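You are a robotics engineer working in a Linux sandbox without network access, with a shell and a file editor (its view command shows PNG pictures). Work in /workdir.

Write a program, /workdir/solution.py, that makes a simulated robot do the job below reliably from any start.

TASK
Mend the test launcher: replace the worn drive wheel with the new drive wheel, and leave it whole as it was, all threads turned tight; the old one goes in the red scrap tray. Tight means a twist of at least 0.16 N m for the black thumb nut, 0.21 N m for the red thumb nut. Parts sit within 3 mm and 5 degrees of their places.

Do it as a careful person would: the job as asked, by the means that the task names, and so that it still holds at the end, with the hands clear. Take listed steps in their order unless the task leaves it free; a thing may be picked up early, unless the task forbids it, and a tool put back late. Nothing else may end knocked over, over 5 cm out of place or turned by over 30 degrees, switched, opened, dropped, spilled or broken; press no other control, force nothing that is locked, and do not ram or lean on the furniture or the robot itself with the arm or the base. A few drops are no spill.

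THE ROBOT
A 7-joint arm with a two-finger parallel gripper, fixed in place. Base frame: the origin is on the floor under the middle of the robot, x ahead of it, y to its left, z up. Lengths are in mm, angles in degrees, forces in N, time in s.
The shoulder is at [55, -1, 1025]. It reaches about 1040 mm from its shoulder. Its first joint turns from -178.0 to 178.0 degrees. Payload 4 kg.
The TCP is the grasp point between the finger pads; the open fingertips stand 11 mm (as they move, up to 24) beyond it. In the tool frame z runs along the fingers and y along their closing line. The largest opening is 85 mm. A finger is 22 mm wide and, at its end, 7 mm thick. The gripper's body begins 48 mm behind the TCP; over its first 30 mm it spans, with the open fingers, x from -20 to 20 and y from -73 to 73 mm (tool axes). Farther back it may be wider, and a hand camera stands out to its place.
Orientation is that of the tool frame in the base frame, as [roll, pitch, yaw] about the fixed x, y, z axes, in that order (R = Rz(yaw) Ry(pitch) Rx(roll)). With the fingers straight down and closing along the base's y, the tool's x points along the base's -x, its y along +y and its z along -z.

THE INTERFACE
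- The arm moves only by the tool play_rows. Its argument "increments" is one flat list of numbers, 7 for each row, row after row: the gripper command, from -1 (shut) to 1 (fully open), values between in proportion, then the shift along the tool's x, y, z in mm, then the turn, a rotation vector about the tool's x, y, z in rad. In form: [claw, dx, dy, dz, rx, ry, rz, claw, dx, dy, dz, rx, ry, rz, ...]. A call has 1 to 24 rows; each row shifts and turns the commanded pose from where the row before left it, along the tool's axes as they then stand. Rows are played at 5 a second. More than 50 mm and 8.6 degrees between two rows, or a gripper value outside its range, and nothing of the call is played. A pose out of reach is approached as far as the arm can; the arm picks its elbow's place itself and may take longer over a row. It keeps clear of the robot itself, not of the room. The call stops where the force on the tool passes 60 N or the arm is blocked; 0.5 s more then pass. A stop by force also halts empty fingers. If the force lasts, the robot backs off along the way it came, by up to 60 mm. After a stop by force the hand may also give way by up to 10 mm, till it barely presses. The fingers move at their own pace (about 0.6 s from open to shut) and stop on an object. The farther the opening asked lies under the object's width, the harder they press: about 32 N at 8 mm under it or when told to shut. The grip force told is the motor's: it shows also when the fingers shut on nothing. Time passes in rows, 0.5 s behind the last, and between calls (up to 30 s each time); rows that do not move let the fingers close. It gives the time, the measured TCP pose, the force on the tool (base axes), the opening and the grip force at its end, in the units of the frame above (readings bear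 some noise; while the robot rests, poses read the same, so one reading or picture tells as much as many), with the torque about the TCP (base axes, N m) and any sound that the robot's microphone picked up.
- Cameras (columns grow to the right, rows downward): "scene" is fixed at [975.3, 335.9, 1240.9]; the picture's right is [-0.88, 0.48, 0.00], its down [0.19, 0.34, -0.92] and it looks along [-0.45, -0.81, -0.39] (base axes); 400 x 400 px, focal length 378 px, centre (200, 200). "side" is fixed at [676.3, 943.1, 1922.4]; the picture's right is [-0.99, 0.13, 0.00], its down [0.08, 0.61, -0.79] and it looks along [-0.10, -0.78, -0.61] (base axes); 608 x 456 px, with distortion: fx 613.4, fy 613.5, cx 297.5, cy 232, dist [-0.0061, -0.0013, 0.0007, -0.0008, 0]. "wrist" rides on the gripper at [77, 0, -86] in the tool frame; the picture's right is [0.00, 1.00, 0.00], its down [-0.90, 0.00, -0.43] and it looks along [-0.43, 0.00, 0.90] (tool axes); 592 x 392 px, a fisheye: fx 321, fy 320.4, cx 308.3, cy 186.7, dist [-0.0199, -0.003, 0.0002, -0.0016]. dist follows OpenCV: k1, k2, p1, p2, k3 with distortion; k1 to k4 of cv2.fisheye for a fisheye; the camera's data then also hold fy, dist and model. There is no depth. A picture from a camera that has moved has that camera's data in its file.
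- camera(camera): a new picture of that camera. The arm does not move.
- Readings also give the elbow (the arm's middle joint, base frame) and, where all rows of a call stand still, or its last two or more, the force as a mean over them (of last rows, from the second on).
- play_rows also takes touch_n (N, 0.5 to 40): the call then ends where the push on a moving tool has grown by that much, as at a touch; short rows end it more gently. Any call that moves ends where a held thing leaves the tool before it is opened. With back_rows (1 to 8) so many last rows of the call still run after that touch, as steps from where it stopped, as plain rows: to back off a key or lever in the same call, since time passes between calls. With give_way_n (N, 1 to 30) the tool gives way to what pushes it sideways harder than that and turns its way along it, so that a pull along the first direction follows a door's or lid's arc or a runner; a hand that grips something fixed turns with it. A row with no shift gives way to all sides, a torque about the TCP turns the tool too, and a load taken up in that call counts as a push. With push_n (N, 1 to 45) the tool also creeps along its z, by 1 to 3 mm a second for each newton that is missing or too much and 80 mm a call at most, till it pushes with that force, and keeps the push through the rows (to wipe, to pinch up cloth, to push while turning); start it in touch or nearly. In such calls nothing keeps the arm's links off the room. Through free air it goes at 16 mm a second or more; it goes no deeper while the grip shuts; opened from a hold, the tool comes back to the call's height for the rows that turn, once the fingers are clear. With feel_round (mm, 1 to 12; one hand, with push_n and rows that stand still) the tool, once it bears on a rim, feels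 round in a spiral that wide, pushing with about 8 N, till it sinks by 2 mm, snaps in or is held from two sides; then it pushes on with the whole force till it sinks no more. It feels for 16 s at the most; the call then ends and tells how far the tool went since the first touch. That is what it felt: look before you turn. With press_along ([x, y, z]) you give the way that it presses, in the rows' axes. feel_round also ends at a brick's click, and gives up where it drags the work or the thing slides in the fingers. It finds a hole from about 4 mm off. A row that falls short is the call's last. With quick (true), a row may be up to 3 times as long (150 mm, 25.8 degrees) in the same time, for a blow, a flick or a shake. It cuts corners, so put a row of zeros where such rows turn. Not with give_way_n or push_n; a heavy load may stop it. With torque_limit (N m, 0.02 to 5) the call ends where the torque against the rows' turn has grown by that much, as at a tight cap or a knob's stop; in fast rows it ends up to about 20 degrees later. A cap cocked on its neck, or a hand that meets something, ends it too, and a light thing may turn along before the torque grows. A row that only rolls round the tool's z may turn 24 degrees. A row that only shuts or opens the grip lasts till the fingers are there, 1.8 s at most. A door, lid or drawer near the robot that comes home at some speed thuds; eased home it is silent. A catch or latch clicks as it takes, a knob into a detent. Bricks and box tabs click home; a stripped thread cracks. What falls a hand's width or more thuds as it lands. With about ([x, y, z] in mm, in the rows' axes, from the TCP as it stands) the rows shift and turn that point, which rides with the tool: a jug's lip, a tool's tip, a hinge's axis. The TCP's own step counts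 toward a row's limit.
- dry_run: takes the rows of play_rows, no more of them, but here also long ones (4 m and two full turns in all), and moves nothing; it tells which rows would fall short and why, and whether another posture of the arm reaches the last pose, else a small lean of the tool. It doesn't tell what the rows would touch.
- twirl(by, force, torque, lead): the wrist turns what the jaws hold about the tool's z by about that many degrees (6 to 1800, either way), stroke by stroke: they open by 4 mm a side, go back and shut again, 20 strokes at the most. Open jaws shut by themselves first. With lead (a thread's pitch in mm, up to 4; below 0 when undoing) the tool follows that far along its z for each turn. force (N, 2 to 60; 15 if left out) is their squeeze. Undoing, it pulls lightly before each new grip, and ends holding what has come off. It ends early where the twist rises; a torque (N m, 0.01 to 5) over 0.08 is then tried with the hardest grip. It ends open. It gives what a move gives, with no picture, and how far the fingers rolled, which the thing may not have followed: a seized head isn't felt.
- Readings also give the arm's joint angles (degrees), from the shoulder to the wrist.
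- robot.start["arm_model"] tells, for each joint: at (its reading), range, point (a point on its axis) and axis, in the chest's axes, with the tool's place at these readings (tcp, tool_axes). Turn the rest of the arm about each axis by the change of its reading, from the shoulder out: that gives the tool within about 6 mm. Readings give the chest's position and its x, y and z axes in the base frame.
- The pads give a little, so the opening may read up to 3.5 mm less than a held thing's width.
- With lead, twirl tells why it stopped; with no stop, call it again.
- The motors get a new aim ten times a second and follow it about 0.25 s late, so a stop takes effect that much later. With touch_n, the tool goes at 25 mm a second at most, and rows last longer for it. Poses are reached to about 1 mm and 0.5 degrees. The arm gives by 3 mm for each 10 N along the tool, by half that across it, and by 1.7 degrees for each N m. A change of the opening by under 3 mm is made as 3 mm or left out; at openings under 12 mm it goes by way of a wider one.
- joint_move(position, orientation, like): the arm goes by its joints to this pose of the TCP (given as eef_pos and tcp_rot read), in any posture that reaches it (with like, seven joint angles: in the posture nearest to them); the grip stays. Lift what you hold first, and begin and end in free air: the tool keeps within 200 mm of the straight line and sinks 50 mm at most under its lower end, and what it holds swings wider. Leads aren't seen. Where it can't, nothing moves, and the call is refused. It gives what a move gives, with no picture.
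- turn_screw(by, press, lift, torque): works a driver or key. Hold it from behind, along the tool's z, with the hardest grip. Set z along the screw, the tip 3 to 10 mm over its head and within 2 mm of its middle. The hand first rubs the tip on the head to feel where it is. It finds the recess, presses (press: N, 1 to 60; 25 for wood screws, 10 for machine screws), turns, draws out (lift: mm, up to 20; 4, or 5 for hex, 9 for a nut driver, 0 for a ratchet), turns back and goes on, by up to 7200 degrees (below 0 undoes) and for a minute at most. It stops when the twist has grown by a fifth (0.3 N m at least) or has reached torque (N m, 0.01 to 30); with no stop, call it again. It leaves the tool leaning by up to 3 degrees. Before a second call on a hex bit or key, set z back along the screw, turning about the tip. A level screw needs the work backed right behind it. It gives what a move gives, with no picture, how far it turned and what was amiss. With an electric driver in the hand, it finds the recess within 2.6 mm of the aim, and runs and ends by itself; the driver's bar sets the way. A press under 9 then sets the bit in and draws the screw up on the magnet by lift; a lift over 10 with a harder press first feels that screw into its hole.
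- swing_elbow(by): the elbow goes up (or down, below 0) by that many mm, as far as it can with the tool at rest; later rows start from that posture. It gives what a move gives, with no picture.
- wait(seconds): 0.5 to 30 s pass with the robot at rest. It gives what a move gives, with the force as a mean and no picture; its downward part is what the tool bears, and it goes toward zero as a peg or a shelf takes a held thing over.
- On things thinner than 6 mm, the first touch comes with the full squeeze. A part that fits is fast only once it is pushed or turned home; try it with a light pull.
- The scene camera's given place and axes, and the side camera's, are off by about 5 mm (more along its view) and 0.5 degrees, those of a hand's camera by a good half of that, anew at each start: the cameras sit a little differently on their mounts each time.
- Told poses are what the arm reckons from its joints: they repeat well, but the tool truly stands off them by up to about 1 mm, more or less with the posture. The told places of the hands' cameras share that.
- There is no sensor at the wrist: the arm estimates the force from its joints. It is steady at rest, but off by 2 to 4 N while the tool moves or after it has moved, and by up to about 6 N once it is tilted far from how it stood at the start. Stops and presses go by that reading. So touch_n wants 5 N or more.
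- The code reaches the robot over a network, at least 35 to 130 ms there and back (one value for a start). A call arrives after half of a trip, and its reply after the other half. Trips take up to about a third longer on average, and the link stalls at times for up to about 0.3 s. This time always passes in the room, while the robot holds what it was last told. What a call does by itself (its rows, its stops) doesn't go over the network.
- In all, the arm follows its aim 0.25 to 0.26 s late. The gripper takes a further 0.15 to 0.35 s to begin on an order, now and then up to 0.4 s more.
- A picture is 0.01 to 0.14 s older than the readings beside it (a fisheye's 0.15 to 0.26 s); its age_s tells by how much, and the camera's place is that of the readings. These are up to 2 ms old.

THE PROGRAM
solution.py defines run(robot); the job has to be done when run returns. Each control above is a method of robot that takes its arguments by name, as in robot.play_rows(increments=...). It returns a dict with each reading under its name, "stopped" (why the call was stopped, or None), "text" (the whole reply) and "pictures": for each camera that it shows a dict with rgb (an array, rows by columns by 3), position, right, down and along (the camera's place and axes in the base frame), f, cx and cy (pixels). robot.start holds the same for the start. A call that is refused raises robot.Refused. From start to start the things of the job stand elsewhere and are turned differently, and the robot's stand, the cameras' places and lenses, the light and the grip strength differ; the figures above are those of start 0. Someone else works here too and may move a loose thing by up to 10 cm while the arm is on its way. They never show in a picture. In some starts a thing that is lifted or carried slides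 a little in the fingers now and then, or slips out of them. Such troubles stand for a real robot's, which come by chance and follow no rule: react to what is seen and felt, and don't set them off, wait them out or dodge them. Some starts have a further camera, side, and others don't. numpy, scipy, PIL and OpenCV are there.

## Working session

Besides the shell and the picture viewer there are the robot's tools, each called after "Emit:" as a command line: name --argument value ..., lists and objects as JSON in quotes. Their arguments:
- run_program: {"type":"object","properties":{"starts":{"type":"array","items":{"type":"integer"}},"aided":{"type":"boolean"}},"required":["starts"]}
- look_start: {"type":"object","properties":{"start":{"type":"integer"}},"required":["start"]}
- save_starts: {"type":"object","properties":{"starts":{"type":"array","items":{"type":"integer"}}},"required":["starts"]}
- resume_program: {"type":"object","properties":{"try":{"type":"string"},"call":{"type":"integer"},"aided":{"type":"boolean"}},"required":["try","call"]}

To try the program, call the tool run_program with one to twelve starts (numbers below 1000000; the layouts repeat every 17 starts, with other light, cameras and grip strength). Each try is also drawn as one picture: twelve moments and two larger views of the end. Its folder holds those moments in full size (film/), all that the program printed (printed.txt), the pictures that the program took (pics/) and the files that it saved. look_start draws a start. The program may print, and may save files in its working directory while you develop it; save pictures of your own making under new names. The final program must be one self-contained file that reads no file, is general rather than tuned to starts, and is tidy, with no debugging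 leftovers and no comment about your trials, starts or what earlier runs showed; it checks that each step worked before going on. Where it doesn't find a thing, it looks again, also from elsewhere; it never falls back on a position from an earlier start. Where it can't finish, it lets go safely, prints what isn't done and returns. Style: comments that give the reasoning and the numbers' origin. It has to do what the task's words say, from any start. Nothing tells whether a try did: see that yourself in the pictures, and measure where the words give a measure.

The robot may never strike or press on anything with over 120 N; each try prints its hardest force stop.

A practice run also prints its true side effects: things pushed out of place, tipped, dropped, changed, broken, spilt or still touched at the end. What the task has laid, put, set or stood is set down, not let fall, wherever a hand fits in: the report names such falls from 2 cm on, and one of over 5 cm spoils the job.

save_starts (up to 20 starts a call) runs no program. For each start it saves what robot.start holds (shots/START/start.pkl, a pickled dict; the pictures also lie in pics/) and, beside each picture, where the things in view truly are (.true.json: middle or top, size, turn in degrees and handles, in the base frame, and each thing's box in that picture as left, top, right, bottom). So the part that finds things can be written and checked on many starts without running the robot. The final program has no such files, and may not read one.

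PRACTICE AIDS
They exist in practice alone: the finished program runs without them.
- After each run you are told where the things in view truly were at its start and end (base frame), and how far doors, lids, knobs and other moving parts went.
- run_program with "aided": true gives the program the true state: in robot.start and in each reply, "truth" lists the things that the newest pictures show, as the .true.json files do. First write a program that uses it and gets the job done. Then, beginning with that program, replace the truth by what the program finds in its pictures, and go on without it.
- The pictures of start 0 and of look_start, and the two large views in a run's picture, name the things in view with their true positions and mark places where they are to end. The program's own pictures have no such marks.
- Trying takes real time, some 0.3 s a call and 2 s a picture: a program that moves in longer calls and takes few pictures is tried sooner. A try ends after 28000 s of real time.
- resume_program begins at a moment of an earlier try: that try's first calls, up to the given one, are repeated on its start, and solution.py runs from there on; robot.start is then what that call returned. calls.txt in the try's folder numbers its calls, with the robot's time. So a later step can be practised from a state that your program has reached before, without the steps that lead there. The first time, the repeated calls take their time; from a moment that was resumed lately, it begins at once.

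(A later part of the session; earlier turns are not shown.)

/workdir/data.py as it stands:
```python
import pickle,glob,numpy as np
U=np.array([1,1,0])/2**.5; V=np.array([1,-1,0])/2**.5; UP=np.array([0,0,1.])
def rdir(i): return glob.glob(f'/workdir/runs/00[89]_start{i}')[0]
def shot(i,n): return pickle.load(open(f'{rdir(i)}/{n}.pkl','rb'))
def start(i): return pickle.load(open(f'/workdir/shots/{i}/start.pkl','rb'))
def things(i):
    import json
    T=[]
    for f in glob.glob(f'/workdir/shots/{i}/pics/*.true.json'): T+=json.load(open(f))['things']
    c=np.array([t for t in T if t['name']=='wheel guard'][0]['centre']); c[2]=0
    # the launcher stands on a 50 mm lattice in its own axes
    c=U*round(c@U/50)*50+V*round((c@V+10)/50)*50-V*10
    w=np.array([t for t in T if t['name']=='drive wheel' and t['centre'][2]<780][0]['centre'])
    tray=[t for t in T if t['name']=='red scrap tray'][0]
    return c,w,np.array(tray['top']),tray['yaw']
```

```bash
cd /workdir && cat p2.py
```

```text
# -------------------------------------------------------------------- the arm

SHOULDER = np.array([60.0, 0.0, 1025.0])  # on the first joint's axis (arm_model)
WRIST_BACK = 309.5   # from the TCP to the wrist's bending joint (arm_model)
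WRIST_REACH = 727.0  # the stretched arm's 735 mm, less a margin
SWING = 135.0        # the yaw keeps this near to the arm's bearing: clear of the last joint's stops
LOOK_DOWN = 25.0     # the lean at which the hand camera looks straight down
STROKE = 190.0       # eight rows just under the 24 degrees that a row may roll


def tool_axes(yaw, lean=0.0):
    """Fingers down, the camera toward yaw; lean tips the fingers toward the camera's side."""
    return turned(yaw) @ Rotation.from_euler("XY", [180, lean], degrees=True).as_matrix()


def bearing(point):
    return np.degrees(np.arctan2(point[1] - SHOULDER[1], point[0] - SHOULDER[0]))


def ceiling(point, axes):
    """The highest level that the TCP reaches over a point."""
    wrist = point - WRIST_BACK * axes[:, 2]
    spare = WRIST_REACH**2 - apart(wrist, SHOULDER)**2
    return SHOULDER[2] + np.sqrt(spare) + WRIST_BACK * axes[2, 2] if spare > 0 else -np.inf


def fingertip(opening):
    """How far the tips stand beyond the TCP: 11 mm open, 24 shut, on links of 57.5 mm."""
    return np.sqrt(57.5**2 - (opening / 2 - 5.5)**2) - 33.0


def prism(x_from, x_to, section):
    """Points about 6 mm apart on the sides of a prism along the tool's x."""
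    section = np.array(section, float)
    ring = np.vstack([np.linspace(a, b, int(np.linalg.norm(b - a) / 6) + 2)
                      for a, b in zip(section, np.roll(section, 1, axis=0))])
    return np.array([(x, *yz) for x in np.linspace(x_from, x_to, int((x_to - x_from) / 6) + 2) for yz in ring])


def fingers(opening):
    """Pads, knuckles, links and palm in the tool frame, traced in the hand camera's picture."""
    y, z = opening / 2, fingertip(opening)
    half = [prism(-11, 11, [(y, z), (y + 7, z), (y + 13, z - 35), (y, z - 38)]),
            prism(-14, 14, [(y + 2, z - 35), (y + 14, z - 33), (y + 32, z - 47), (y + 32, z - 57), (y + 2, z - 53)]),
            prism(-20, 20, [(y + 1, z - 41), (y + 14, z - 41), (20, -77), (6, -77)]),
            prism(-12, 12, [(y + 19, z - 51), (y + 32, z - 47), (73, -72), (60, -90), (30, -80)])]
    palm = prism(-33, 33, [(-40, -72), (40, -72), (40, -100), (-40, -100)])
    return half + [body * [1, -1, 1] for body in half] + [palm]


def hand(opening):
    """Points on the whole hand: fingers, camera and wrist, the last two drawn generously."""
    camera = prism(33, 105, [(-48, -72), (48, -72), (48, -130), (-48, -130)])
    wrist = prism(-48, 48, [(-48, -130), (48, -130), (48, -300), (-48, -300)])
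    return np.vstack(fingers(opening) + [camera, wrist[::5]])


class Arm:
    """Turns places into rows. Rows count from the commanded pose, so that is kept here."""

    def __init__(self, robot):
        self.robot = robot
        self.reading = robot.start
        self.gap = 85.0  # the opening asked for
        self.resume()

    @property
    def tcp(self):
        return np.array(self.reading["eef_pos"], float)

    @property
    def axes(self):
        return Rotation.from_euler("xyz", self.reading["tcp_rot"], degrees=True).as_matrix()

    @property
    def opening(self):
        return self.reading["opening"]

    def resume(self):
        """After a stop the robot goes on from the measured pose."""
        self.aim, self.aim_axes = self.tcp, self.axes
        ahead = bearing(self.aim)
        self.yaw = ahead + wrap(np.degrees(np.arctan2(self.axes[0, 1], -self.axes[1, 1])) - ahead)
        self.lean = np.degrees(np.arcsin(self.axes[2, 0]))

    def row(self, shift=(0, 0, 0), turn=(0, 0, 0)):
        return [self.gap / 42.5 - 1, *shift, *turn]

    def play(self, rows, **options):
        """Play rows; tell why they were stopped, if they were."""
        for first in range(0, len(rows), 24):
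            numbers = [float(number) for row in rows[first:first + 24] for number in row]
            self.reading = self.robot.play_rows(increments=numbers, **options)
            if self.reading["stopped"]:
                self.resume()
                return self.reading["stopped"]
        return None

    def go(self, point, yaw=None, lean=None, step=34.0, level=False, **options):
        """A straight move, or a level one at the point's height, that dips where the reach asks for it."""
        yaw = self.yaw if yaw is None else yaw
        lean = self.lean if lean is None else lean
        count = 1 + int(max(np.linalg.norm(point - self.aim) / step,
                            np.hypot(yaw - self.yaw, lean - self.lean) / 7.5))
        start = at_level(self.aim, point[2]) if level else self.aim
        rows = []
        for *place, self.yaw, self.lean in np.linspace(
                [*start, self.yaw, self.lean], [*point, yaw, lean], count + 1)[1:]:
            axes = tool_axes(self.yaw, self.lean)
            height = np.clip(min(place[2], ceiling(place, axes)), self.aim[2] - step, self.aim[2] + step)
            place = at_level(place, height)
            turn = Rotation.from_matrix(self.aim_axes.T @ axes).as_rotvec()
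            rows.append(self.row(self.aim_axes.T @ (place - self.aim), turn))
            self.aim, self.aim_axes = place, axes
        return self.play(rows, **options)

    def move(self, point, yaw=None, lean=None, **options):
        """A move that should meet nothing."""
        stopped = self.go(point, yaw, lean, **options)
        if stopped:
            raise Setback(stopped)
        if np.linalg.norm(self.tcp - self.aim) > 8:
            self.resume()
            raise Setback("the arm fell short")

    def centre(self, point):
        """Work off the millimetre by which friction in the joints leaves the tool off its aim."""
        for _ in range(4):
            miss = at_level(point - self.tcp, 0)
            if np.linalg.norm(miss) < 0.3:
                return
            self.move(self.aim + 0.7 * miss)

    def feel_down(self, level):
        """Go down at 10 mm/s; tell whether something stopped the tool above that level."""
        return self.go(at_level(self.aim, level), step=2.0, touch_n=7) is not None

    def jaws(self, gap):
        self.gap = gap
        self.play([self.row()])

    def stroke(self, way, let_go=True):
        """Grip a nut and turn it, following its thread (way 1 tightens); open and turn back."""
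        roll = np.array([0, 0, way * np.radians(STROKE) / 8])
        lead = way * PITCH * STROKE / 360
        self.gap = 0.0
        rows = [self.row()] + [self.row((0, 0, lead / 8), roll)] * 8
        self.aim = self.aim - lead * UP
        if let_go:
            self.gap = 42.0
            rows += [self.row()] + [self.row(turn=-roll)] * 8
        else:
            self.yaw -= way * STROKE
            self.aim_axes = tool_axes(self.yaw)
        # Well above the noise of the torque reading, and below where the pads slip.
        return self.play(rows, **({"torque_limit": 0.45} if way > 0 else {}))

    def twirl(self, **options):
        self.reading = self.robot.twirl(**options)
        self.gap = self.opening
        self.resume()
        return self.reading["stopped"] or ""

    def swing_to(self, point, lean):
        """By the joints into the plain posture: elbow up, no joint twisted."""
        yaw = bearing(point)
        self.reading = self.robot.joint_move(
            position=[float(v) for v in point], like=[float(yaw), 20, 0, 70, 0, 60, 0],
            orientation=Rotation.from_matrix(tool_axes(yaw, lean)).as_euler("xyz", degrees=True).tolist())
        self.resume()

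    def picture(self):
        # A picture is up to 0.26 s old, so the arm first stands still for longer than that.
        self.play([self.row()] * 2)
        return self.robot.camera(camera="wrist")["pictures"]["wrist"]


# ------------------------------------------------------------------ the table

class Table:
    """A plan of the table: where it has been seen bare, and how high the rest may stand."""

    CELL = 4.0
    TALLEST = 280.0  # a little over the leaflets that stand on it

    def __init__(self, middle):
        self.points = plan_grid(middle, 560.0, self.CELL)
        self.bare = np.zeros(self.points.shape[:2], bool)

    @property
    def level(self):
        return self.points[0, 0, 2]

    def note(self, view, things):
        """Take in what a view from above shows between the known things."""
        steep = apart(self.points, view.origin) < 1.4 * (view.origin[2] - self.level)
        seen = steep & (view.sample(view.behind([thing.hull(3.0) for thing in things]), self.points) > 0.99)
        self.bare[seen] = view.sample(view.colours["green"], self.points)[seen] > 0.5

    def room(self, mask):
        """For each cell, the distance to the nearest one outside the mask."""
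        return cv2.distanceTransform(mask.astype(np.uint8), cv2.DIST_L2, 5) * self.CELL

    def covered(self, things, margin):
        return np.any([thing.distance(self.points) < margin for thing in things], axis=0)

    def tops(self, things, margin=0.0):
        """The levels of the known things, each widened by the margin."""
        tops = np.full(self.bare.shape, self.level)
        for thing in things:
            for shape in (thing.kind.face, *thing.kind.marks):
                edge, top = thing.distance(self.points, shape), thing.top[2] + shape.rise
                if thing.kind is TRAY:
                    top = np.where(edge < -TRAY_WALL - margin, self.level, top)
                tops = np.where(edge < margin, np.maximum(tops, top), tops)
        return tops

    def heights(self, things, margin, slope, aside=()):
        """Levels to stay above. What is neither bare nor known rises at slope from its edge."""
        unknown = ~self.bare & ~self.covered([*things, *aside], 14.0)
        unknown = cv2.morphologyEx(unknown.astype(np.uint8), cv2.MORPH_OPEN, np.ones((3, 3), np.uint8))
        depth = self.room(unknown) - self.room(unknown == 0) + margin
        return np.maximum(self.tops(things, margin), self.level + np.minimum(slope * depth, self.TALLEST))

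    def at(self, plan, points):
        cells = np.round((points - self.points[0, 0])[..., :2] / self.CELL).astype(int)
        cells = np.clip(cells, 0, len(plan) - 1)
        return plan[cells[..., 1], cells[..., 0]]

    def spot(self, part, things):
        """A place for the part: bare all round, near by and well within reach."""
        room = self.room(self.bare & ~self.covered(things, 0.0))
        half = (part.kind.face.length - part.kind.face.width / 2) / 2 * (not part.kind.round)
        spare = np.min([self.at(room, self.points + x * turned(part.yaw)[:, 0])
                        for x in np.linspace(-half, half, 9)], axis=0) - part.kind.face.width / 2
        # With 45 mm to spare the open fingers fit on any side; 15 mm will do on some.
        reach = apart(self.points, SHOULDER)
        cost = apart(self.points, part.top) + 0.5 * reach + 12 * np.maximum(45 - spare, 0)
        cost[(spare < 15) | (reach < 330) | (reach > 670)] = np.inf
        if np.isinf(cost.min()):
            raise Setback("no bare place on the table")
        return self.points.reshape(-1, 3)[cost.argmin()] + part.kind.height * UP


# -------------------------------------------------------------------- the job

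# Places to look from: along and across the launcher, and the camera's turn from facing it.
LOOKOUTS = ((170, -30, 0), (-170, -30, 0), (0, -30, 0),
            (-170, -60, -60), (0, 60, 0), (170, -60, 60), (0, -120, 0))
HOVER = 45.0   # over a grip: the camera sees the whole part, and near enough for 0.3 mm
TIGHT = 0.4    # N m: twice what is asked, for the reading is only good to 0.1
ATTEMPTS = 6


class Job:
    def __init__(self, robot):
        self.robot = robot
        self.arm = Arm(robot)
        self.mount = np.zeros(6)
        self.table = None
        self.middle, self.yaw = None, 0.0  # the launcher's foot; its x runs along yaw
        self.frame = []                    # its fixed bodies
        self.seats = {}                    # where each of its parts belongs
        self.held, self.hold, self.hold_yaw = None, None, 0.0
        self.guard = Part("guard", GUARD)
        self.red_nuts = [Part("red nut", RED_NUT) for _ in range(2)]
        self.black_nuts = [Part("black nut", BLACK_NUT) for _ in range(2)]
        self.wheels = [Part("wheel", WHEEL) for _ in range(2)]
        self.new_wheel = Part("new wheel", WHEEL)
        self.tray = Part("scrap tray", TRAY)

    # ---- what is known

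    def on_launcher(self, x, y, height):
        return self.middle + turned(self.yaw) @ [x, y, height]

    def place_launcher(self, middle, yaw):
        """Lay out the whole launcher. Its y is made to point away from the robot."""
        self.middle, ahead = middle, bearing(middle) - 90
        self.yaw = ahead + wrap(yaw - ahead, 180)
        self.seats = {self.guard: self.on_launcher(0, 0, GUARD_TOP)}
        bodies = [(DECK, 0), (TABS, 0)]
        for i, side in enumerate((-1, 1)):
            self.seats[self.red_nuts[i]] = self.on_launcher(side * STUD_X, 0, RED_NUT_TOP)
            self.seats[self.black_nuts[i]] = self.on_launcher(side * SHAFT_X, 0, BLACK_NUT_TOP)
            self.seats[self.wheels[i]] = self.on_launcher(side * SHAFT_X, 0, WHEEL_TOP)
            bodies += [(POST, side * STUD_X), (SHAFT, side * SHAFT_X)]
        self.frame = [Part("launcher", kind, self.on_launcher(x, 0, kind.height), self.yaw) for kind, x in bodies]
        for part, seat in self.seats.items():
            part.top, part.yaw = seat, self.yaw
        self.table = Table(middle)

    def things(self, but=None):
        """All that stands at a known place."""
        parts = [self.guard, *self.red_nuts, *self.black_nuts, *self.wheels, self.new_wheel, self.tray]
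        return self.frame + [p for p in parts if p.top is not None and p not in (but, self.held)]

    def on_pin(self, part):
        return part in self.seats and apart(part.top, self.seats[part]) < 3 and part.top[2] > self.seats[part][2] - 3

    def carried(self):
        """The held part, where the hand now has it."""
        return Part(self.held.name, self.held.kind,
                    self.arm.tcp + self.arm.axes @ self.hold, self.arm.yaw + self.hold_yaw)

    # ---- looking

    def look(self, at_held=False):
        """A picture from the hand, less the fingers and, unless it is the subject, what they hold."""
        view = View(self.arm.picture(), self.mount)
        view.open = view.behind([self.arm.tcp + body @ self.arm.axes.T for body in fingers(self.arm.opening)])
        if self.table and not at_held:
            view.open = view.behind([self.carried().hull(3.0)] if self.held else [])
            self.table.note(view, self.things())
        return view

    def look_from(self, x, y, turn):
        """Look down from above all that stands on the table."""
        point = self.on_launcher(x, y, Table.TALLEST + 25)
        self.arm.move(at_level(self.arm.aim, max(point[2], self.arm.aim[2])))
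< truncated lines 323-466 >
...part.top is not None))
                  for margin, slope in ((2, 2.5), (6, 4), (10, 8), (14, 30))]
        body, choices = hand(opening), []
        for cost, tcp, yaw, lean in options:
            yaw = bearing(tcp) + wrap(yaw - bearing(tcp))
            axes, points = tool_axes(yaw, lean), tcp + body @ tool_axes(yaw, lean).T
            grade = sum(np.all(points[:, 2] > self.table.at(heights, points) - 1) for heights in grades)
            headroom = ceiling(tcp, axes) - self.table.level
            if grade and abs(yaw - bearing(tcp)) < SWING and ceiling(tcp, axes) > tcp[2] + HOVER + 10:
                cost += (60, 25, 8, 0)[grade - 1] + max(200 - headroom, 0) / 6 + abs(yaw - self.arm.yaw) / 40
                choices.append((cost, tcp, yaw, lean))
        if not choices:
            raise Setback(f"no room for the hand at the {part.name}")
        return min(choices, key=lambda choice: choice[0])[1:]

    def yaws(self, kind, yaw):
        """The hand's yaws for a part that lies at yaw."""
        return self.yaw + np.arange(0, 360, 15) if kind.round else (yaw, yaw + 180)

    @staticmethod
    def grip_point(part, yaw, lean):
        """Where the TCP goes so that the pads' ends take the part's sides."""
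        kind = part.kind
        pad = (kind.bite + kind.crown) / 2  # from the tips to the middle of the patch that grips
        corner = 11 * abs(np.sin(np.radians(lean)))  # a leaning finger's corner dips by this
        patch = part.top + (pad - kind.bite + corner) * UP
        return patch - (fingertip(kind.girth) - pad) * tool_axes(yaw, lean)[:, 2]

    def reach_for(self, part):
        """Bring the open fingers round a part, having seen it there a moment before."""
        arm = self.arm
        arm.jaws(85.0)
        for _ in range(4):
            if part.top is None:
                self.locate(part)
            options = [(abs(lean), self.grip_point(part, yaw, lean), yaw, lean)
                       for yaw in self.yaws(part.kind, part.yaw) for lean in (0, 8, 15, 22, 30, -8, -15)]
            tcp, yaw, lean = self.stance(options, part.kind.gape, part)
            self.travel(tcp + HOVER * UP, yaw, lean)
            # On the launcher the studs fill the guard's holes.
            kind = replace(part.kind, marks=part.kind.marks[:1]) if self.on_pin(part) else part.kind
            seen = self.look().fit(kind, part.top, part.yaw, span=8)
            if not seen.sure:
                part.top = None
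                continue
            shift = apart(seen.top, part.top)
            part.top, part.yaw = seen.top, seen.yaw
            if shift < 5:
                yaw = yaw if part.kind.round else yaw + wrap(part.yaw - yaw, 180)
                return self.lower(self.grip_point(part, yaw, lean), yaw, part.kind.gape)
        raise Setback(f"the {part.name} is not where it was seen")

    def lower(self, tcp, yaw, gape):
        """Lower the open fingers, feeling for what the pictures may have missed."""
        arm = self.arm
        arm.jaws(gape)
        arm.move(tcp + 26 * UP, yaw)
        arm.centre(tcp)
        arm.move(at_level(arm.aim, tcp[2]), step=4.0, touch_n=10)
        arm.centre(tcp)

    def grip(self, part):
        """Shut the jaws, and note how the part lies in them."""
        arm = self.arm
        arm.jaws(0.0)
        # The pads give, so the opening reads up to 3.5 mm under the part's width.
        if not -4.5 < arm.opening - part.kind.girth < 2.5:
            arm.jaws(part.kind.gape)
            raise Setback(f"the jaws shut to {arm.opening:.0f} mm")
        self.held = part
        self.hold = arm.axes.T @ (part.top - arm.tcp) * [1, 0, 1]  # the jaws centre it across
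        self.hold_yaw = 180 * round((part.yaw - arm.yaw) / 180)

    def release(self):
        part, lying = self.held, self.carried()
        part.top, part.yaw, self.held = lying.top, lying.yaw, None
        self.arm.jaws(part.kind.girth + 12)

    def unscrew(self, nut):
        """Undo a nut until a light pull brings it up."""
        arm, seat = self.arm, self.seats[nut]
        first = bearing(seat) - STROKE / 2
        arm.jaws(85.0)
        self.travel(self.grip_point(nut, first, 0) + HOVER * UP, first, 0.0)
        self.lower(self.grip_point(nut, first, 0), first, nut.kind.gape)
        for strokes in (13, 2, 2, 3, 3):  # 13 strokes are 6.9 turns
            for count in range(strokes):
                stopped = arm.stroke(-1, let_go=count < strokes - 1)
                if stopped:
                    raise Setback(stopped)
            nut.top = seat + THREAD * UP
            self.grip(nut)
            rest = arm.aim
            if not arm.go(rest + 9 * UP, step=1.5, touch_n=10):
                return
            self.check_hold()
            self.held = None
            arm.move(rest)
            arm.jaws(42.0)
            arm.move(rest, first)
        raise Unfinished(f"the {nut.name} does not come off")

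    def check_hold(self):
        if self.held and self.arm.opening < self.held.kind.girth - 6:
            part, self.held, part.top = self.held, None, None
            raise Setback(f"the {part.name} slipped out")

    def take(self, part):
        """Pick a part up, from wherever it is."""
        if part.top is not None and part.kind.girth == RED_NUT.girth and self.on_pin(part):
            self.unscrew(part)
        else:
            self.reach_for(part)
            self.grip(part)
        # Off a pin it comes slowly, so that a snag stops the arm and nothing is wrenched.
        rise = self.pin_top(part) + part.kind.height + 6 - self.carried().top[2] if self.on_pin(part) else 8
        self.arm.move(self.arm.aim + max(rise, 1) * UP, step=4.0, touch_n=20)
        self.check_hold()

    def pin_top(self, part):
        return self.table.level + (STUD_TOP if part.kind in (GUARD, RED_NUT) else SHAFT_TOP)

    def carry_over(self, tops, yaw, leans=(0,)):
        """Carry the held part over one of these places; give the TCP that sets it down there."""
        part, arm = self.held, self.arm
        yaws = self.yaws(part.kind, yaw - self.hold_yaw)
        options = []
        for (rank, top), turn, tilt in itertools.product(enumerate(tops), yaws, leans):
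            lean = arm.lean + tilt
            dip = part.kind.face.length / 2 * np.sin(np.radians(abs(tilt)))
            cost = 3 * rank + 3 * abs(tilt) + 200 * (not part.kind.round and turn != yaws[0])
            options.append((cost, top + dip * UP - tool_axes(turn, lean) @ self.hold, turn, lean))
        tcp, turn, lean = self.stance(options, part.kind.girth + 12, part)
        self.travel(tcp + HOVER * UP, turn, lean)
        self.check_hold()
        return tcp

    def set_down(self, tcp):
        """Lower the held part until what is under it bears it; then let go."""
        arm = self.arm
        arm.move(tcp + 32 * UP)
        touched = arm.go(tcp + 10 * UP, step=5.0, touch_n=8) or arm.feel_down(tcp[2] - 12)
        self.check_hold()
        if not touched or arm.tcp[2] > tcp[2] + 12:
            raise Setback("something else is where the part was to stand")
        self.release()

    def park(self, part):
        """Set the held part down on a bare piece of the table."""
        for _ in range(3):
            things = self.things()
            if part.kind.round and self.on_pin(self.guard):
                # The long guard is the hardest to find room for, so its place is kept free.
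                things.append(Part("guard", GUARD, self.table.spot(self.guard, things), self.guard.yaw))
            lying = self.carried()
            top = self.table.spot(lying, things)
            tcp = self.carry_over([top], lying.yaw)
            self.look()
            lying.top = top
            if self.table.bare[lying.distance(self.table.points) < 8].mean() > 0.97:
                self.set_down(tcp)
                part.top = at_level(part.top, top[2])
                return
        raise Setback("the table is not bare where it was")

    # ---- the steps

    def remove(self, part):
        self.take(part)
        self.park(part)

    def scrap(self, wheel):
        """Set the worn wheel down in the tray, which is looked at once more on the way."""
        tray = self.tray
        self.take(wheel)
        for _ in range(3):
            if tray.top is None:
                self.locate(tray)
            floor = at_level(tray.top, self.table.level + TRAY_FLOOR + wheel.kind.height)
            tcp = self.carry_over([floor + x * turned(tray.yaw)[:, 0] for x in (0, 15, -15)], 0, (0, 7, 14, 21))
            seen = self.look().fit(TRAY, tray.top, tray.yaw, span=8)
            if seen.sure and apart(seen.top, tray.top) < 6:
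                self.set_down(tcp)
                break
            tray.top, tray.yaw = (seen.top, seen.yaw) if seen.sure else (None, 0.0)
        else:
            raise Setback("the tray is not where it was seen")
        self.travel(self.arm.aim + 60 * UP, self.arm.yaw, self.arm.lean)
        self.arm.jaws(85.0)
        seen = self.look().fit(wheel.kind, at_level(wheel.top, floor[2]), span=10, depth=6)
        if not seen.sure or tray.distance(seen.top) > -25:
            wheel.top = None
            raise Setback("the worn wheel is not seen in the tray")

    def put_on(self, part):
        """Put a part over its pin, down to its seat or, if it is a nut, to its thread."""
        arm, kind = self.arm, part.kind
        self.take(part)
        rest = self.seats[part] + THREAD * UP * (kind.girth == RED_NUT.girth)
        self.carry_over([rest], self.yaw)
        perch = self.pin_top(part) + kind.height  # its top, were it to stand on the pin

        def tcp_for(level):
            return at_level(rest, level) - arm.aim_axes @ self.hold

        expected = self.carried()
        seen = self.look(at_held=True).fit(kind, expected.top, expected.yaw, span=6)
        if seen.edges < 0.25 or apart(seen.top, expected.top) > 4:
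            raise Setback(f"the {part.name} has shifted in the fingers")
        arm.move(tcp_for(perch + 6))
        arm.centre(tcp_for(perch + 6))
        for feel in (True, True, False):
            arm.feel_down(tcp_for(rest[2] - 5)[2])
            self.check_hold()
            above = self.carried().top[2] - rest[2]
            DEBUG("above", above)
            if abs(above) < 2.3:
                self.release()
                part.top, part.yaw = rest, self.yaw
                return
            if feel:
                arm.play([arm.row()] * 5, push_n=8, feel_round=5, press_along=(-arm.axes[2]).tolist())
                arm.resume()
                arm.move(arm.aim + 1.5 * UP)
        arm.move(at_level(arm.aim, tcp_for(perch + 6)[2]), step=4.0, touch_n=25)
        raise Setback(f"the {part.name} stays {above:.0f} mm above its place")

    def tighten(self, nut):
        """Run a nut down its thread, turn it tight, and feel that it sits as low as it did."""
        arm, seat = self.arm, self.seats[nut]
        first = bearing(seat) + STROKE / 2
        tcp = self.grip_point(nut, first, 0)
        if apart(arm.tcp, tcp) > 2 or abs(arm.lean) > 2:
            self.travel(tcp + HOVER * UP, first, 0.0)
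            self.lower(tcp, first, nut.kind.gape)
        arm.move(tcp, first, 0.0)
        arm.centre(tcp)
        # Plain strokes are thrice as fast as twirl; they stop a turn short of the seat.
        for _ in range(int((nut.top[2] - seat[2]) / PITCH * 360 / STROKE) - 1):
            if arm.stroke(1):
                break
        arm.jaws(42.0)
        arm.move(at_level(seat, arm.aim[2]), bearing(seat), 0.0)
        # It is tight once a second go meets the torque at once.
        stops = 0
        for _ in range(6):
            stopped = arm.twirl(by=90 if stops else 720, force=30, torque=TIGHT, lead=PITCH)
            DEBUG("twirl", stopped, arm.reading.get("fingers rolled"), arm.reading.get("strokes"))
            stops = stops + 1 if "rose" in stopped else 0
            if stops == 2:
                break
        arm.move(arm.aim + 25 * UP, lean=0.0)
        above = self.touch(seat, 12.0) - seat[2]
        DEBUG("nut above", above)
        nut.top = seat + above * UP
        if stops < 2 or abs(above) > 1.5:
            raise Setback(f"the {nut.name} is not tight on its seat")
        nut.top = seat

    def fasten(self, nut):
        self.put_on(nut)
        self.tighten(nut)

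    def persist(self, step, *parts):
        """Do a step; after a setback put down what is held and begin the step afresh."""
        for _ in range(ATTEMPTS):
            try:
                self.check_hold()
                if self.held:
                    self.park(self.held)
                return step(*parts)
            except Setback as setback:
                print(f"Trying again: {setback}.")
        raise Unfinished("it kept going wrong")

    def steps(self):
        """Do the job, naming each step before it begins."""
        yield "find the launcher, the new wheel and the tray"
        self.find_launcher()
        self.persist(self.measure_launcher)
        for part in (self.new_wheel, self.tray):
            if part.top is None:
                self.persist(self.locate, part)
        yield "take off the red nuts and the guard"
        for part in (*self.red_nuts, self.guard):
            self.persist(self.remove, part)
        yield "take the worn wheel off and put it in the tray"
        side = self.persist(self.find_worn_wheel)
        worn, nut = self.wheels[side], self.black_nuts[side]
        worn.name, worn.kind = "worn wheel", WORN_WHEEL
        self.persist(self.remove, nut)
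        self.persist(self.scrap, worn)
        yield "fit the new wheel and tighten the black nuts"
        self.seats[self.new_wheel] = self.seats.pop(worn)
        self.persist(self.put_on, self.new_wheel)
        self.persist(self.fasten, nut)
        self.persist(self.tighten, self.black_nuts[1 - side])
        yield "fit the guard and tighten the red nuts"
        self.persist(self.put_on, self.guard)
        for nut in self.red_nuts:
            self.persist(self.fasten, nut)

    def withdraw(self):
        """Leave nothing in the hand, and the hand clear of everything."""
        arm = self.arm
        if self.held:
            try:
                self.park(self.held)
            except Unfinished:
                if self.held:
                    arm.feel_down(self.table.level)
                    self.release()
        if self.table:
            arm.jaws(max(arm.gap, min(arm.opening + 10, 85.0)))
            arm.go(at_level(arm.aim, self.table.level + Table.TALLEST + 40))


STEPS = 5


def run(robot):
    job, step = Job(robot), None
    try:
        for step in job.steps():
            print(f"Step: {step}.")
        print("Done: the new wheel is in, the launcher is whole and tight, the worn wheel is in the tray.")
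    except (Unfinished, robot.Refused) as trouble:
        print(f"Not done: {step}, and all that follows it ({trouble}).")
    job.withdraw()
```

```bash
cd /workdir && cat dev.py mk.sh rep.sh runpic.py tp4.py; ls; ls runs
```

```text
# ---- development wrapper
import sys as _sys, pickle as _pickle, traceback as _tb
_LOG = open('log.txt', 'w')
def DEBUG(*a):
    print('   ##', *[np.round(x, 2) if isinstance(x, (float, np.ndarray)) else x for x in a], file=_LOG, flush=True)
_run = run
class _Spy:
    def __init__(s, robot):
        s.r = robot; s.start = robot.start; s.Refused = robot.Refused; s.n = 0
    def __getattr__(s, name):
        f = getattr(s.r, name)
        def g(**kw):
            s.n += 1
            st = [x.name for x in _tb.extract_stack()[:-1] if x.name not in ('run', '<module>', 'play', 'steps', 'persist', '<listcomp>', '_look2', 'go', 'move', 'picture') and x.filename == __file__]
            r = f(**kw)
            k = {a: b for a, b in kw.items() if a not in ('increments', 'press_along', 'like', 'orientation')}
            if name == 'camera':
                print(s.n, 'camera', '>'.join(st), file=_LOG, flush=True)
                if r.get('truth'): _pickle.dump(r['truth'], open('truth_%03d.pkl' % s.n, 'wb'))
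            else:
                print(s.n, 't%.0f' % r['time_s'], '>'.join(st), len(kw.get('increments', [])) // 7 or name, k or '', 'p', r['eef_pos'], 'r', [round(x) for x in r['tcp_rot']], 'F', [round(x) for x in r['force']], 'T', r['wrist_torque'][2], 'op', r['opening'], (r['stopped'] or '')[:110], r.get('sound', ''), file=_LOG, flush=True)
            return r
        return g
_look, _fit = Job.look, View.fit
def _look2(self, *a, **k):
    v = _look(self, *a, **k); v.n = self.robot.n
    _pickle.dump({'mount': self.mount, 'open': np.packbits(v.open > 0.5), 'tcp': self.arm.tcp, 'axes': self.arm.axes, 'opening': self.arm.opening,
                  'middle': self.middle, 'yaw': self.yaw, 'bare': self.table and np.packbits(self.table.bare),
                  'things': [(p.name, p.top, p.yaw) for p in self.things()]}, open('look_%03d.pkl' % v.n, 'wb'))
    return v
def _fit2(self, kind, top, yaw=0.0, span=6.0, depth=0.0):
    s = _fit(self, kind, top, yaw, span, depth)
    who = _tb.extract_stack()[-2].name
    if who not in ('<genexpr>', 'measure_launcher') or (s.sure and who == '<genexpr>'):
        DEBUG('fit', getattr(self, 'n', 0), who, kind.colour, kind.face.length, 'from', top, 'd', s.top - top, 'dyaw', float(s.yaw - yaw), 'e', float(s.edges), 'c', float(s.colour))
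    return s
Job.look, View.fit = _look2, _fit2
def run(robot):
    import builtins
    def both(*a, **k):
        builtins.print(*a, **k)
        if 'file' not in k: builtins.print('>>>', *a, file=_LOG, flush=True)
    globals()['print'] = both
    np.set_printoptions(suppress=True, linewidth=200)
    _run(_Spy(robot))
#!/bin/sh
cat p1.py p2.py dev.py > solution.py; python3 -c "import ast;ast.parse(open('solution.py').read())"
#!/bin/bash
# compact report of runs
for d in runs/$1_start*; do echo "== $d $(grep -E '^[0-9]+ t' $d/log.txt | tail -1 | cut -d' ' -f1,2)"
grep -E "## above" $d/log.txt | awk '{printf "%s ",$3}'; echo -n '| nut '; grep -E "## nut above" $d/log.txt | awk '{printf "%s ",$4}'; echo -n '| tw '; grep "## twirl" $d/log.txt | awk '{printf "%d ",$(NF-1)}'; echo
grep -E "## fit [0-9]+ (reach_for|put_on|scrap)" $d/log.txt | python3 -c "
import sys,re
for l in sys.stdin:
    m=re.search(r'fit (\d+) (\w+) (\w+) .* d \[(.*)\] dyaw (\S+) e (\S+) c (\S+)',l); d=[float(x) for x in m[4].split()]
    if float(m[6])<0.33 or float(m[7])<0.7 or (d[0]**2+d[1]**2)**.5>2.5: print('   odd',m[1],m[2],m[3],d,m[5],m[6],m[7])"
grep -E ">>> (Trying|Not)" $d/log.txt | uniq -c
grep -E "^[0-9]+ t" $d/log.txt | grep -E " op [0-9.]+ +[a-zA-Z]" | grep -v -E "the force on the tool changed|the twist at the wrist rose|it sank" | cut -c1-260
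done
import glob,re,json,cv2,numpy as np,sys
def path(run,call):
    calls=[int(l.split()[0]) for l in open(f'/workdir/runs/{run}/calls.txt') if l.split()[-1]=='camera']
    fs=sorted(glob.glob(f'/workdir/runs/{run}/pics/*_wrist.png'),key=lambda f:int(f.split('/')[-1].split('_')[0]))[1:]
    return fs[calls.index(call)]
def pic(run,call):
    f=path(run,call); p=json.load(open(f[:-4]+'.json')); p['rgb']=cv2.imread(f)[:,:,::-1].copy(); return p
if __name__=='__main__':
    import mont,os
    if os.path.exists('v/m.png'): os.remove('v/m.png')
    a=sys.argv[1:]
    mont.mont([path(x.split(':')[0],int(c)) for x in a[2:] for c in x.split(':')[1].split(',')],'v/m.png',int(a[0]),float(a[1]))
from tp import *
import runpic,os
def view_of(run,n):
    L=pickle.load(open(f'runs/{run}/look_{n:03d}.pkl','rb')); v=View(runpic.pic(run,n),L['mount'])
    v.open=np.unpackbits(L['open'])[:v.open.size].reshape(v.open.shape).astype(np.float32); return v,L
if __name__=='__main__':
    M=pickle.load(open('v/mounts.pkl','rb'))
    T={k:[] for k in 'RBW'}; F={k:[] for k in 'RBW'}
    K={'R':RED_NUT,'B':BLACK_NUT,'W':WHEEL}
    def do(v,things,tag):
        for k,kind in K.items():
            near=at_level(v.origin,740+kind.height)
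            for _,top,yaw in v.search(kind,near,1.3*(v.origin[2]-near[2])):
                s=v.fit(kind,top,yaw,8.); g=v.ground('green',kind,s)
                true=any(apart(t,s.top)<5 and t[2]<770 and n.startswith({'R':'red','B':'black','W':'new'}[k]) for n,t,y in things)
                (T if true else F)[k].append((round(float(s.edges),2),round(float(s.colour),2),round(float(g),2),bool(s.sure),tag))
    for i in range(17):
        c,w,t,ty=things(i)
        for n in ('s0','s1','s2'): do(wv(shot(i,n)['pic'],mount=M[i]),[('new',w,0)],f'{i}{n}')
    for f in sorted(glob.glob('runs/013*/look_*.pkl')):
        run=f.split('/')[1]; n=int(f[-7:-4])
        if n<45: continue
        v,L=view_of(run,n); do(v,L['things'],f'{run[9:]}:{n}')
    for k in K:
        print(k,'true',len(T[k]),'weakest',sorted(T[k],key=lambda x:x[0]+x[1]/2)[:7],'\n  least green',sorted(T[k],key=lambda x:x[2])[:4])
        print(k,'false',len(F[k]),sorted([x for x in F[k] if x[3]],key=lambda x:-x[2])[:10])
base.py
cam.py
cs.py
data.py
dev.py
ls_starts.py
mk.sh
mont.py
p1.py
p2.py
pics
rep.sh
runpic.py
runs
shots
solution.py
start0
t1.py
tp.py
tp2.py
tp3.py
tp4.py
v
002_start1
003_start1
004_start1
005_start1
006_start1
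007_start1
008_start0
008_start2
008_start3
008_start4
008_start5
008_start6
008_start7
008_start8
009_start1
009_start10
009_start11
009_start12
009_start13
009_start14
009_start15
009_start16
009_start9
010_start1
011_start1
012_start0
012_start1
012_start14
012_start9
013_start0
013_start1
013_start14
013_start9
014_start0
014_start10
014_start11
014_start12
014_start16
014_start2
014_start3
014_start4
014_start5
014_start6
014_start7
014_start8
```

```bash
cd /workdir && sed -n 315,472p p2.py
```

```text
            view.open = view.behind([self.carried().hull(3.0)] if self.held else [])
            self.table.note(view, self.things())
        return view

    def look_from(self, x, y, turn):
        """Look down from above all that stands on the table."""
        point = self.on_launcher(x, y, Table.TALLEST + 25)
        self.arm.move(at_level(self.arm.aim, max(point[2], self.arm.aim[2])))
        self.arm.move(point, self.yaw + 90 - turn, LOOK_DOWN, level=True)
        return self.look()

    def find_launcher(self):
        """The fixed cameras give its bearing; the hand camera finds it from above."""
        usual = 750.0 + GUARD_TOP  # a bench's usual height is enough for a bearing
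        matches = [match for name, picture in self.robot.start["pictures"].items() if name != "wrist"
                   for match in View(picture).launchers([usual])]
        ahead = bearing(max(matches, key=lambda match: match[0])[1] if matches else self.arm.tcp)
        for aside, lean in ((0, 40), (25, 40), (-25, 40), (0, 25), (50, 50)):
            # As high and as near to the robot as the arm is at rest.
            self.arm.swing_to(at_level(SHOULDER + 400 * turned(ahead + aside)[:, 0], 1110), lean)
            view = self.look()
            for _, top, yaw in view.launchers(usual + np.arange(-120, 121, 30))[:4]:
                seen = view.fit(CLOSED_GUARD, top, yaw, span=10, depth=20)
                if seen.sure:
                    return self.place_launcher(seen.top - GUARD_TOP * UP, seen.yaw)
        raise Unfinished("the launcher is not to be seen")

    def touch(self, top, doubt):
        """Feel with the shut fingertips for the level of a nut's top."""
        self.arm.jaws(0.0)
        tips = fingertip(0.0)
        self.arm.move(top + (tips + doubt) * UP, lean=0.0)
        touched = self.arm.feel_down(top[2] + tips - doubt)
        level = self.arm.tcp[2] - tips
        self.arm.move(self.arm.aim + 20 * UP)
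        self.arm.jaws(85.0)
        if not touched:
            raise Setback("the fingertips met no nut")
        return level

    def measure_launcher(self):
        """Place the launcher to half a millimetre, and learn how the hand camera truly sits.

        A touch gives the level. Each red nut is then seen from three sides: the camera's
        error turns with the hand while the nut stays, so the two can be told apart.
        """
        self.arm.jaws(85.0)
        overviews = [self.look_from(*lookout) for lookout in LOOKOUTS[:3]]
        seen = overviews[-1].fit(CLOSED_GUARD, self.guard.top, self.yaw, span=12, depth=20)
        if not seen.sure:
            raise Setback("the launcher is not where it seemed")
        self.place_launcher(seen.top - GUARD_TOP * UP, seen.yaw)
        studs = [nut.top for nut in self.red_nuts]
        self.arm.move(studs[0] + 90 * UP, self.yaw + 90, 0.0)
        level = self.touch(studs[0], 22.0)

        views = list(overviews)
        for stud, turns in zip(studs, ((0, -90, 90), (90, -90, 0))):
            for turn in turns:
                self.arm.move(at_level(stud, level + HOVER), bearing(stud) + turn, 0.0)
                views.append(self.look())
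        sightings = []
        for view, (i, stud) in itertools.product(views, enumerate(studs)):
            if apart(stud, view.origin) < 0.8 * (view.origin[2] - level):
                seen = view.fit(RED_NUT, at_level(stud, level), span=12)
                sightings += [(view, i, view.project(seen.top))] * bool(seen.sure)

        def misses(guess):
            # Weighted by what is to be expected: 0.5 px, and 3 mm and 0.3 degrees for the mount.
            pixels = []
            for view, i, pixel in sightings:
                view.remount(guess[:6])
                pixels += list(view.project(at_level(guess[6 + 2 * i:], level)) - pixel)
            return np.r_[np.array(pixels) / 0.5, guess[:3] / 3, guess[3:6] / 0.005]

        best = least_squares(misses, np.r_[np.zeros(6), studs[0][:2], studs[1][:2]],
                             loss="soft_l1", x_scale=[1] * 3 + [0.003] * 3 + [1] * 4).x
        span = best[8:] - best[6:8]
        if len(sightings) < 7 or abs(np.linalg.norm(span) - 2 * STUD_X) > 2:
            raise Setback("the views of the red nuts disagree")
        self.mount = best[:6]
        self.place_launcher(at_level(best[6:8] + span / 2, level - RED_NUT_TOP),
                            np.degrees(np.arctan2(span[1], span[0])))
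        for view in views:
            view.remount(self.mount)
        for part in (self.new_wheel, self.tray):
            self.spot_in(overviews, part)
        for view in overviews:
            self.table.note(view, self.things())

    def spot_in(self, views, part):
        """Search views for a part: on the table, or wherever else it may have come to lie."""
        kind, found = part.kind, []
        tops = self.table.tops(self.things(but=part))
        grounds = [("green", 0.0)] + [("blue", DECK.height)] * kind.round
        for view, (colour, height) in itertools.product(views, grounds):
            level = self.table.level + height
            near = at_level(view.origin, level + kind.height)
            # The ground tells a part from its likeness on a leaflet.
            found += [seen for seen in view.find(kind, near, 1.3 * (view.origin[2] - near[2]))
                      if abs(self.table.at(tops, seen.top) - level) < 6 and view.ground(colour, kind, seen) > 0.5]
        if found:
            seen = max(found, key=lambda seen: seen.edges + seen.colour / 2)
            part.top, part.yaw = seen.top, part.yaw + wrap(seen.yaw - part.yaw, 180)
        return bool(found)

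    def locate(self, part):
        """Look for a part from above, and then from further places."""
        part.top = None
        self.arm.jaws(self.arm.gap if self.held else 85.0)
        for lookouts in (LOOKOUTS[:3], LOOKOUTS[3:]):
            if self.spot_in([self.look_from(*lookout) for lookout in lookouts], part):
                return
        raise Setback(f"the {part.name} is not to be seen")

    def find_worn_wheel(self):
        """Tell the worn wheel by its brown, dull tyre; give its index."""
        for turn in (0, 40, -40):
            self.travel(self.on_launcher(0, -40, 200), self.yaw + 90 + turn, 10.0)
            view = self.look()
            wear = [view.tint(WORN_WHEEL, wheel.top) - view.tint(WHEEL, wheel.top) for wheel in self.wheels]
            if max(wear) > 0 and min(wear) < -0.4:
                return int(np.argmax(wear))
        raise Unfinished("neither wheel looks worn beside the other")

    # ---- moving among things

    def travel(self, point, yaw, lean):
        """Up, across and down to the point, or to as near above it as is clear."""
        arm = self.arm
        body = hand(arm.opening)
        if self.held:
            body = np.vstack([body, (self.carried().hull() - arm.tcp) @ arm.axes])
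        heights = self.table.heights(self.things(), 10.0, 2.5, [self.held] if self.held else [])
        clear = []
        for *place, turn, tilt in np.linspace([*arm.aim, arm.yaw, arm.lean], [*point, yaw, lean], 40):
            offsets = body @ tool_axes(turn, tilt).T
            clear.append(np.max(self.table.at(heights, place + offsets) - offsets[:, 2]) + 15)
            if ceiling(place, tool_axes(turn, tilt)) < clear[-1] - 12:
                raise Setback("the arm cannot reach over what is in the way")
        level, last = max(clear), max(clear[-1], point[2])
        if level > arm.aim[2] + 1:
            arm.move(at_level(arm.aim, level))
        arm.move(at_level(point, max(level, last)), yaw, lean, level=level > arm.aim[2])
        if arm.aim[2] > last + 1:
            arm.move(at_level(point, last))

    def stance(self, options, opening, part):
        """Of (cost, TCP, yaw, lean) choose what is in reach and leaves the hand most room."""
        # Each grade asks for more room, and takes unknown things to be steeper: from
        # a leaning leaflet (68 degrees) to a wall.
        grades = [self.table.heights(self.things(but=part), margin, slope, [part] * (part.top is not None))
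                  for margin, slope in ((2, 2.5), (6, 4), (10, 8), (14, 30))]
        body, choices = hand(opening), []
        for cost, tcp, yaw, lean in options:
            yaw = bearing(tcp) + wrap(yaw - bearing(tcp))
            axes, points = tool_axes(yaw, lean), tcp + body @ tool_axes(yaw, lean).T
            grade = sum(np.all(points[:, 2] > self.table.at(heights, points) - 1) for heights in grades)
```

```bash
cd /workdir && ./rep.sh 014 | cut -c1-220; cat tp.py
```

```text
== runs/014_start0 537 t1242
20.31 0.12 -0.0 0.1 -0.2 -0.3 | nut 0.7 0.6 0.2 0.1 | tw 250 1 1 23 250 79 289 1 
   odd 257 put_on black [-0.27, 0.34, 0.0] 0.0 0.25 0.83
   odd 284 put_on black [-0.08, -0.48, 0.0] 0.0 0.21 0.81
   odd 314 put_on black [-0.32, -0.58, 0.0] 0.0 0.23 0.82
   odd 341 put_on black [0.19, -0.11, 0.0] 0.0 0.25 0.8
   odd 366 put_on black [1.82, 1.05, 0.0] 0.0 0.26 0.86
      4 >>> Trying again: the black nut has shifted in the fingers.
== runs/014_start10 441 t1096
-0.2 0.2 -0.3 4.7 -1.5 0.0 | nut 0.6 0.5 0.2 0.3 | tw 268 1 22 1 268 1 280 11 
== runs/014_start11 491 t1172
-0.1 0.1 0.0 -0.7 -0.4 | nut 0.4 0.5 0.0 0.2 | tw 256 1 1 22 264 1 275 1 
   odd 325 put_on yellow [-4.23, -3.48, 0.0] 0.0 0.47 0.96
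      1 >>> Trying again: the guard has shifted in the fingers.
      1 >>> Trying again: stopped in row 5: the held thing left the tool; the commanded pose is now the measured one.
      1 >>> Trying again: the red nut slipped out.
426 t993 fasten>put_on>carry_over>travel 5  p [280.2, -531.5, 911.2] r [-180, 0, -75] F [0, 0, -1] T -0.11 op 0.0 stopped in row 5: the held thing left the tool; the commanded pose is now the measured one 
== runs/014_start12 431 t1105
20.32 -0.08 6.1 -0.3 0.3 -0.6 -1.2 | nut 0.4 0.4 0.1 0.1 | tw 344 1 17 1 334 1 274 1 
== runs/014_start16 486 t1265
21.22 -0.08 0.1 -0.0 -1.6 4.0 -2.3 -2.9 -0.3 | nut 0.3 0.2 -0.2 -0.5 | tw 261 1 22 1 257 1 286 1 
   odd 212 reach_for orange [-5.28, -3.95, 0.0] 0.0 0.03 0.0
      1 >>> Trying again: the arm fell short.
== runs/014_start2 466 t1208
32.1 -0.0 0.4 0.1 -0.1 -0.6 | nut 0.4 0.3 -0.2 0.0 | tw 286 2 21 1 264 1 275 32 
   odd 253 put_on black [0.14, 0.34, 0.0] 0.0 0.32 0.95
   odd 355 reach_for red [8.46, 6.33, 0.0] 0.0 0.04 0.0
      1 >>> Trying again: the jaws shut to 46 mm.
== runs/014_start3 442 t1110
32.3 0.1 -0.1 -0.4 -0.0 3.8 -1.59 | nut 0.7 0.6 0.2 0.3 | tw 264 1 23 1 271 0 278 1 
== runs/014_start4 312 t578
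| nut | tw 
      1 >>> Trying again: stopped in row 6: the held thing left the tool; the commanded pose is now the measured one.
      1 >>> Trying again: the worn wheel slipped out.
      4 >>> Trying again: the worn wheel is not to be seen.
      1 >>> Not done: take the worn wheel off and put it in the tray, and all that follows it (it kept going wrong).
190 t450 scrap>take 11 {'touch_n': 20} p [423.9, -411.2, 849.8] r [-180, 0, 0] F [-1, 1, 0] T -0.17 op 7.3 stopped in row 6: the held thing left the tool; the commanded pose is now the measured one 
== runs/014_start5 446 t1196
-0.0 -0.3 -0.2 -0.1 -0.5 | nut 0.5 0.5 0.1 0.0 | tw 272 1 1 0 289 1 720 69 1 
   odd 199 scrap red [0.61, -2.6, 0.0] 0.13 0.57 1.0
433 t1094 fasten>tighten>stroke 18 {'torque_limit': 0.45} p [523.2, -452.5, 883.9] r [-180, 0, -11] F [1, 3, 1] T -0.36 op 27.6 stopped in row 4: the torque grew by the amount asked; the commanded pose is now the measure
== runs/014_start6 489 t1137
0.1 -0.2 -0.5 0.1 -0.3 | nut 0.4 0.4 -0.3 -0.1 | tw 245 1 1 2 277 1 278 1 
   odd 233 put_on orange [2.96, 0.28, 0.0] 0.0 0.15 0.95
   odd 273 reach_for black [-2.13, 6.03, 0.0] 0.0 0.02 0.0
      1 >>> Trying again: the new wheel has shifted in the fingers.
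== runs/014_start7 762 t1536
0.2 -1.29 0.1 -1.4 -1.0 | nut 0.6 0.5 0.1 -0.1 | tw 261 1 22 1 264 1 264 1 
   odd 245 reach_for black [7.21, 1.39, 0.0] 0.0 0.02 0.0
   odd 262 reach_for black [0.27, 1.32, 0.0] 0.0 0.34 0.63
   odd 279 reach_for black [0.23, 1.32, 0.0] 0.0 0.29 0.47
   odd 296 reach_for black [0.15, 1.13, 0.0] 0.0 0.28 0.5
   odd 314 reach_for black [0.64, 1.02, 0.0] 0.0 0.28 0.54
   odd 331 reach_for black [0.33, 1.42, 0.0] 0.0 0.29 0.65
   odd 348 reach_for black [0.23, 1.48, 0.0] 0.0 0.33 0.63
   odd 365 reach_for black [0.0, 1.5, 0.0] 0.0 0.28 0.33
   odd 383 reach_for black [0.58, 1.32, 0.0] 0.0 0.28 0.5
   odd 400 reach_for black [0.18, 1.25, 0.0] 0.0 0.31 0.55
   odd 417 reach_for black [0.35, 1.2, 0.0] 0.0 0.33 0.61
   odd 434 reach_for black [-0.1, 1.54, 0.0] 0.0 0.3 0.67
   odd 452 reach_for black [0.08, 1.36, 0.0] 0.0 0.3 0.65
   odd 469 reach_for black [0.25, 1.02, 0.0] 0.0 0.32 0.48
   odd 486 reach_for black [0.64, 1.1, 0.0] 0.0 0.3 0.63
   odd 503 reach_for black [0.35, 1.63, 0.0] 0.0 0.32 0.64
   odd 521 reach_for black [-0.23, 1.27, 0.0] 0.0 0.29 0.56
   odd 538 reach_for black [0.08, 1.48, 0.0] 0.0 0.29 0.57
      1 >>> Trying again: the jaws shut to 46 mm.
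      4 >>> Trying again: the black nut is not where it was seen.
== runs/014_start8 425 t1065
0.2 0.2 -0.3 -0.8 -0.4 | nut 0.4 0.3 -0.2 0.0 | tw 254 1 0 0 293 1 294 1 
from p1 import *
from data import *
import time,sys
def tip(w): return np.sqrt(57.5**2-(w/2-5.5)**2)-33
def boxes(w):
    d=tip(w)-11; h=w/2
    out=[]
    for s in (1,-1):
        for x,yz in ((11,[(h,11+d),(h+7,11+d),(h+13,-24+d),(h,-27+d)]),(14,[(h+2,-24+d),(h+14,-22+d),(h+32,-36+d),(h+32,-46+d),(h+2,-42+d)]),(20,[(h+1,-30+d),(h+14,-30+d),(20,-77),(6,-77)]),(12,[(h+19,-40+d),(h+32,-36+d),(73,-72),(60,-90),(30,-80)])):
            out.append(np.array([(k*x,s*y,z) for k in (1,-1) for y,z in yz]))
    out.append(np.array(list(itertools.product((-33,33),(-40,40),(-100,-72)))))
    return out
C=np.array([[0,1,0],[-0.9,0,-0.43],[-0.43,0,0.9]]).T; C/=np.linalg.norm(C,axis=0)
def wv(pic,w=85,mount=np.zeros(6)):
    v=View(pic); R=v.axes@C.T; p=v.origin-R@[77,0,-86]; v.remount(mount); v.R=R; v.p=p
    v.open=v.behind([p+B@R.T for B in boxes(w)])
    return v
NAMES='c00 c01 c02 c10 c11 c12 s0 s1 s2'.split()
def calib(i):
    c,w,t,ty=things(i); obs=[]; q=[]
    for n in NAMES:
            v=wv(shot(i,n)['pic'])
            for m in (0,1):
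                t=c+U*(200*m-100)+UP*871
                if apart(t,v.origin)>0.8*(v.origin[2]-871): continue
                s=v.fit(RED_NUT,t,span=10)
                if s.sure: obs.append((v,m,v.project(s.top)))
                q.append((round(s.edges,2),round(s.colour,2)))
    def res(x):
        r=[]
        for v,m,px in obs:
            v.remount(x[:6]); r+=list((v.project([*x[6+2*m:8+2*m],871])-px)/0.5)
        return np.r_[r,x[:3]/3,x[3:6]/0.005]
    x0=np.r_[np.zeros(6),(c-U*100)[:2],(c+U*100)[:2]]
    f=least_squares(res,x0,loss='soft_l1',x_scale=[1,1,1,.003,.003,.003,1,1,1,1])
    return f.x,x0,f.fun,obs,q
if __name__=='__main__':
    np.set_printoptions(precision=2,suppress=True,linewidth=200)
    M={}
    for i in range(17):
        t0=time.time(); x,x0,fun,obs,q=calib(i); M[i]=x[:6]
        print(i,len(obs),'mount',x[:3],np.degrees(x[3:6]),'err',x[6:]-x0[6:],'sep %.1f'%np.hypot(*(x[6:8]-x[8:])),'rms px %.2f max %.2f'%(np.sqrt(np.mean(fun[:-6]**2))/2,np.abs(fun[:-6]).max()/2),np.min(q,0),'%.1fs'%(time.time()-t0))
    pickle.dump(M,open('v/mounts.pkl','wb'))
```

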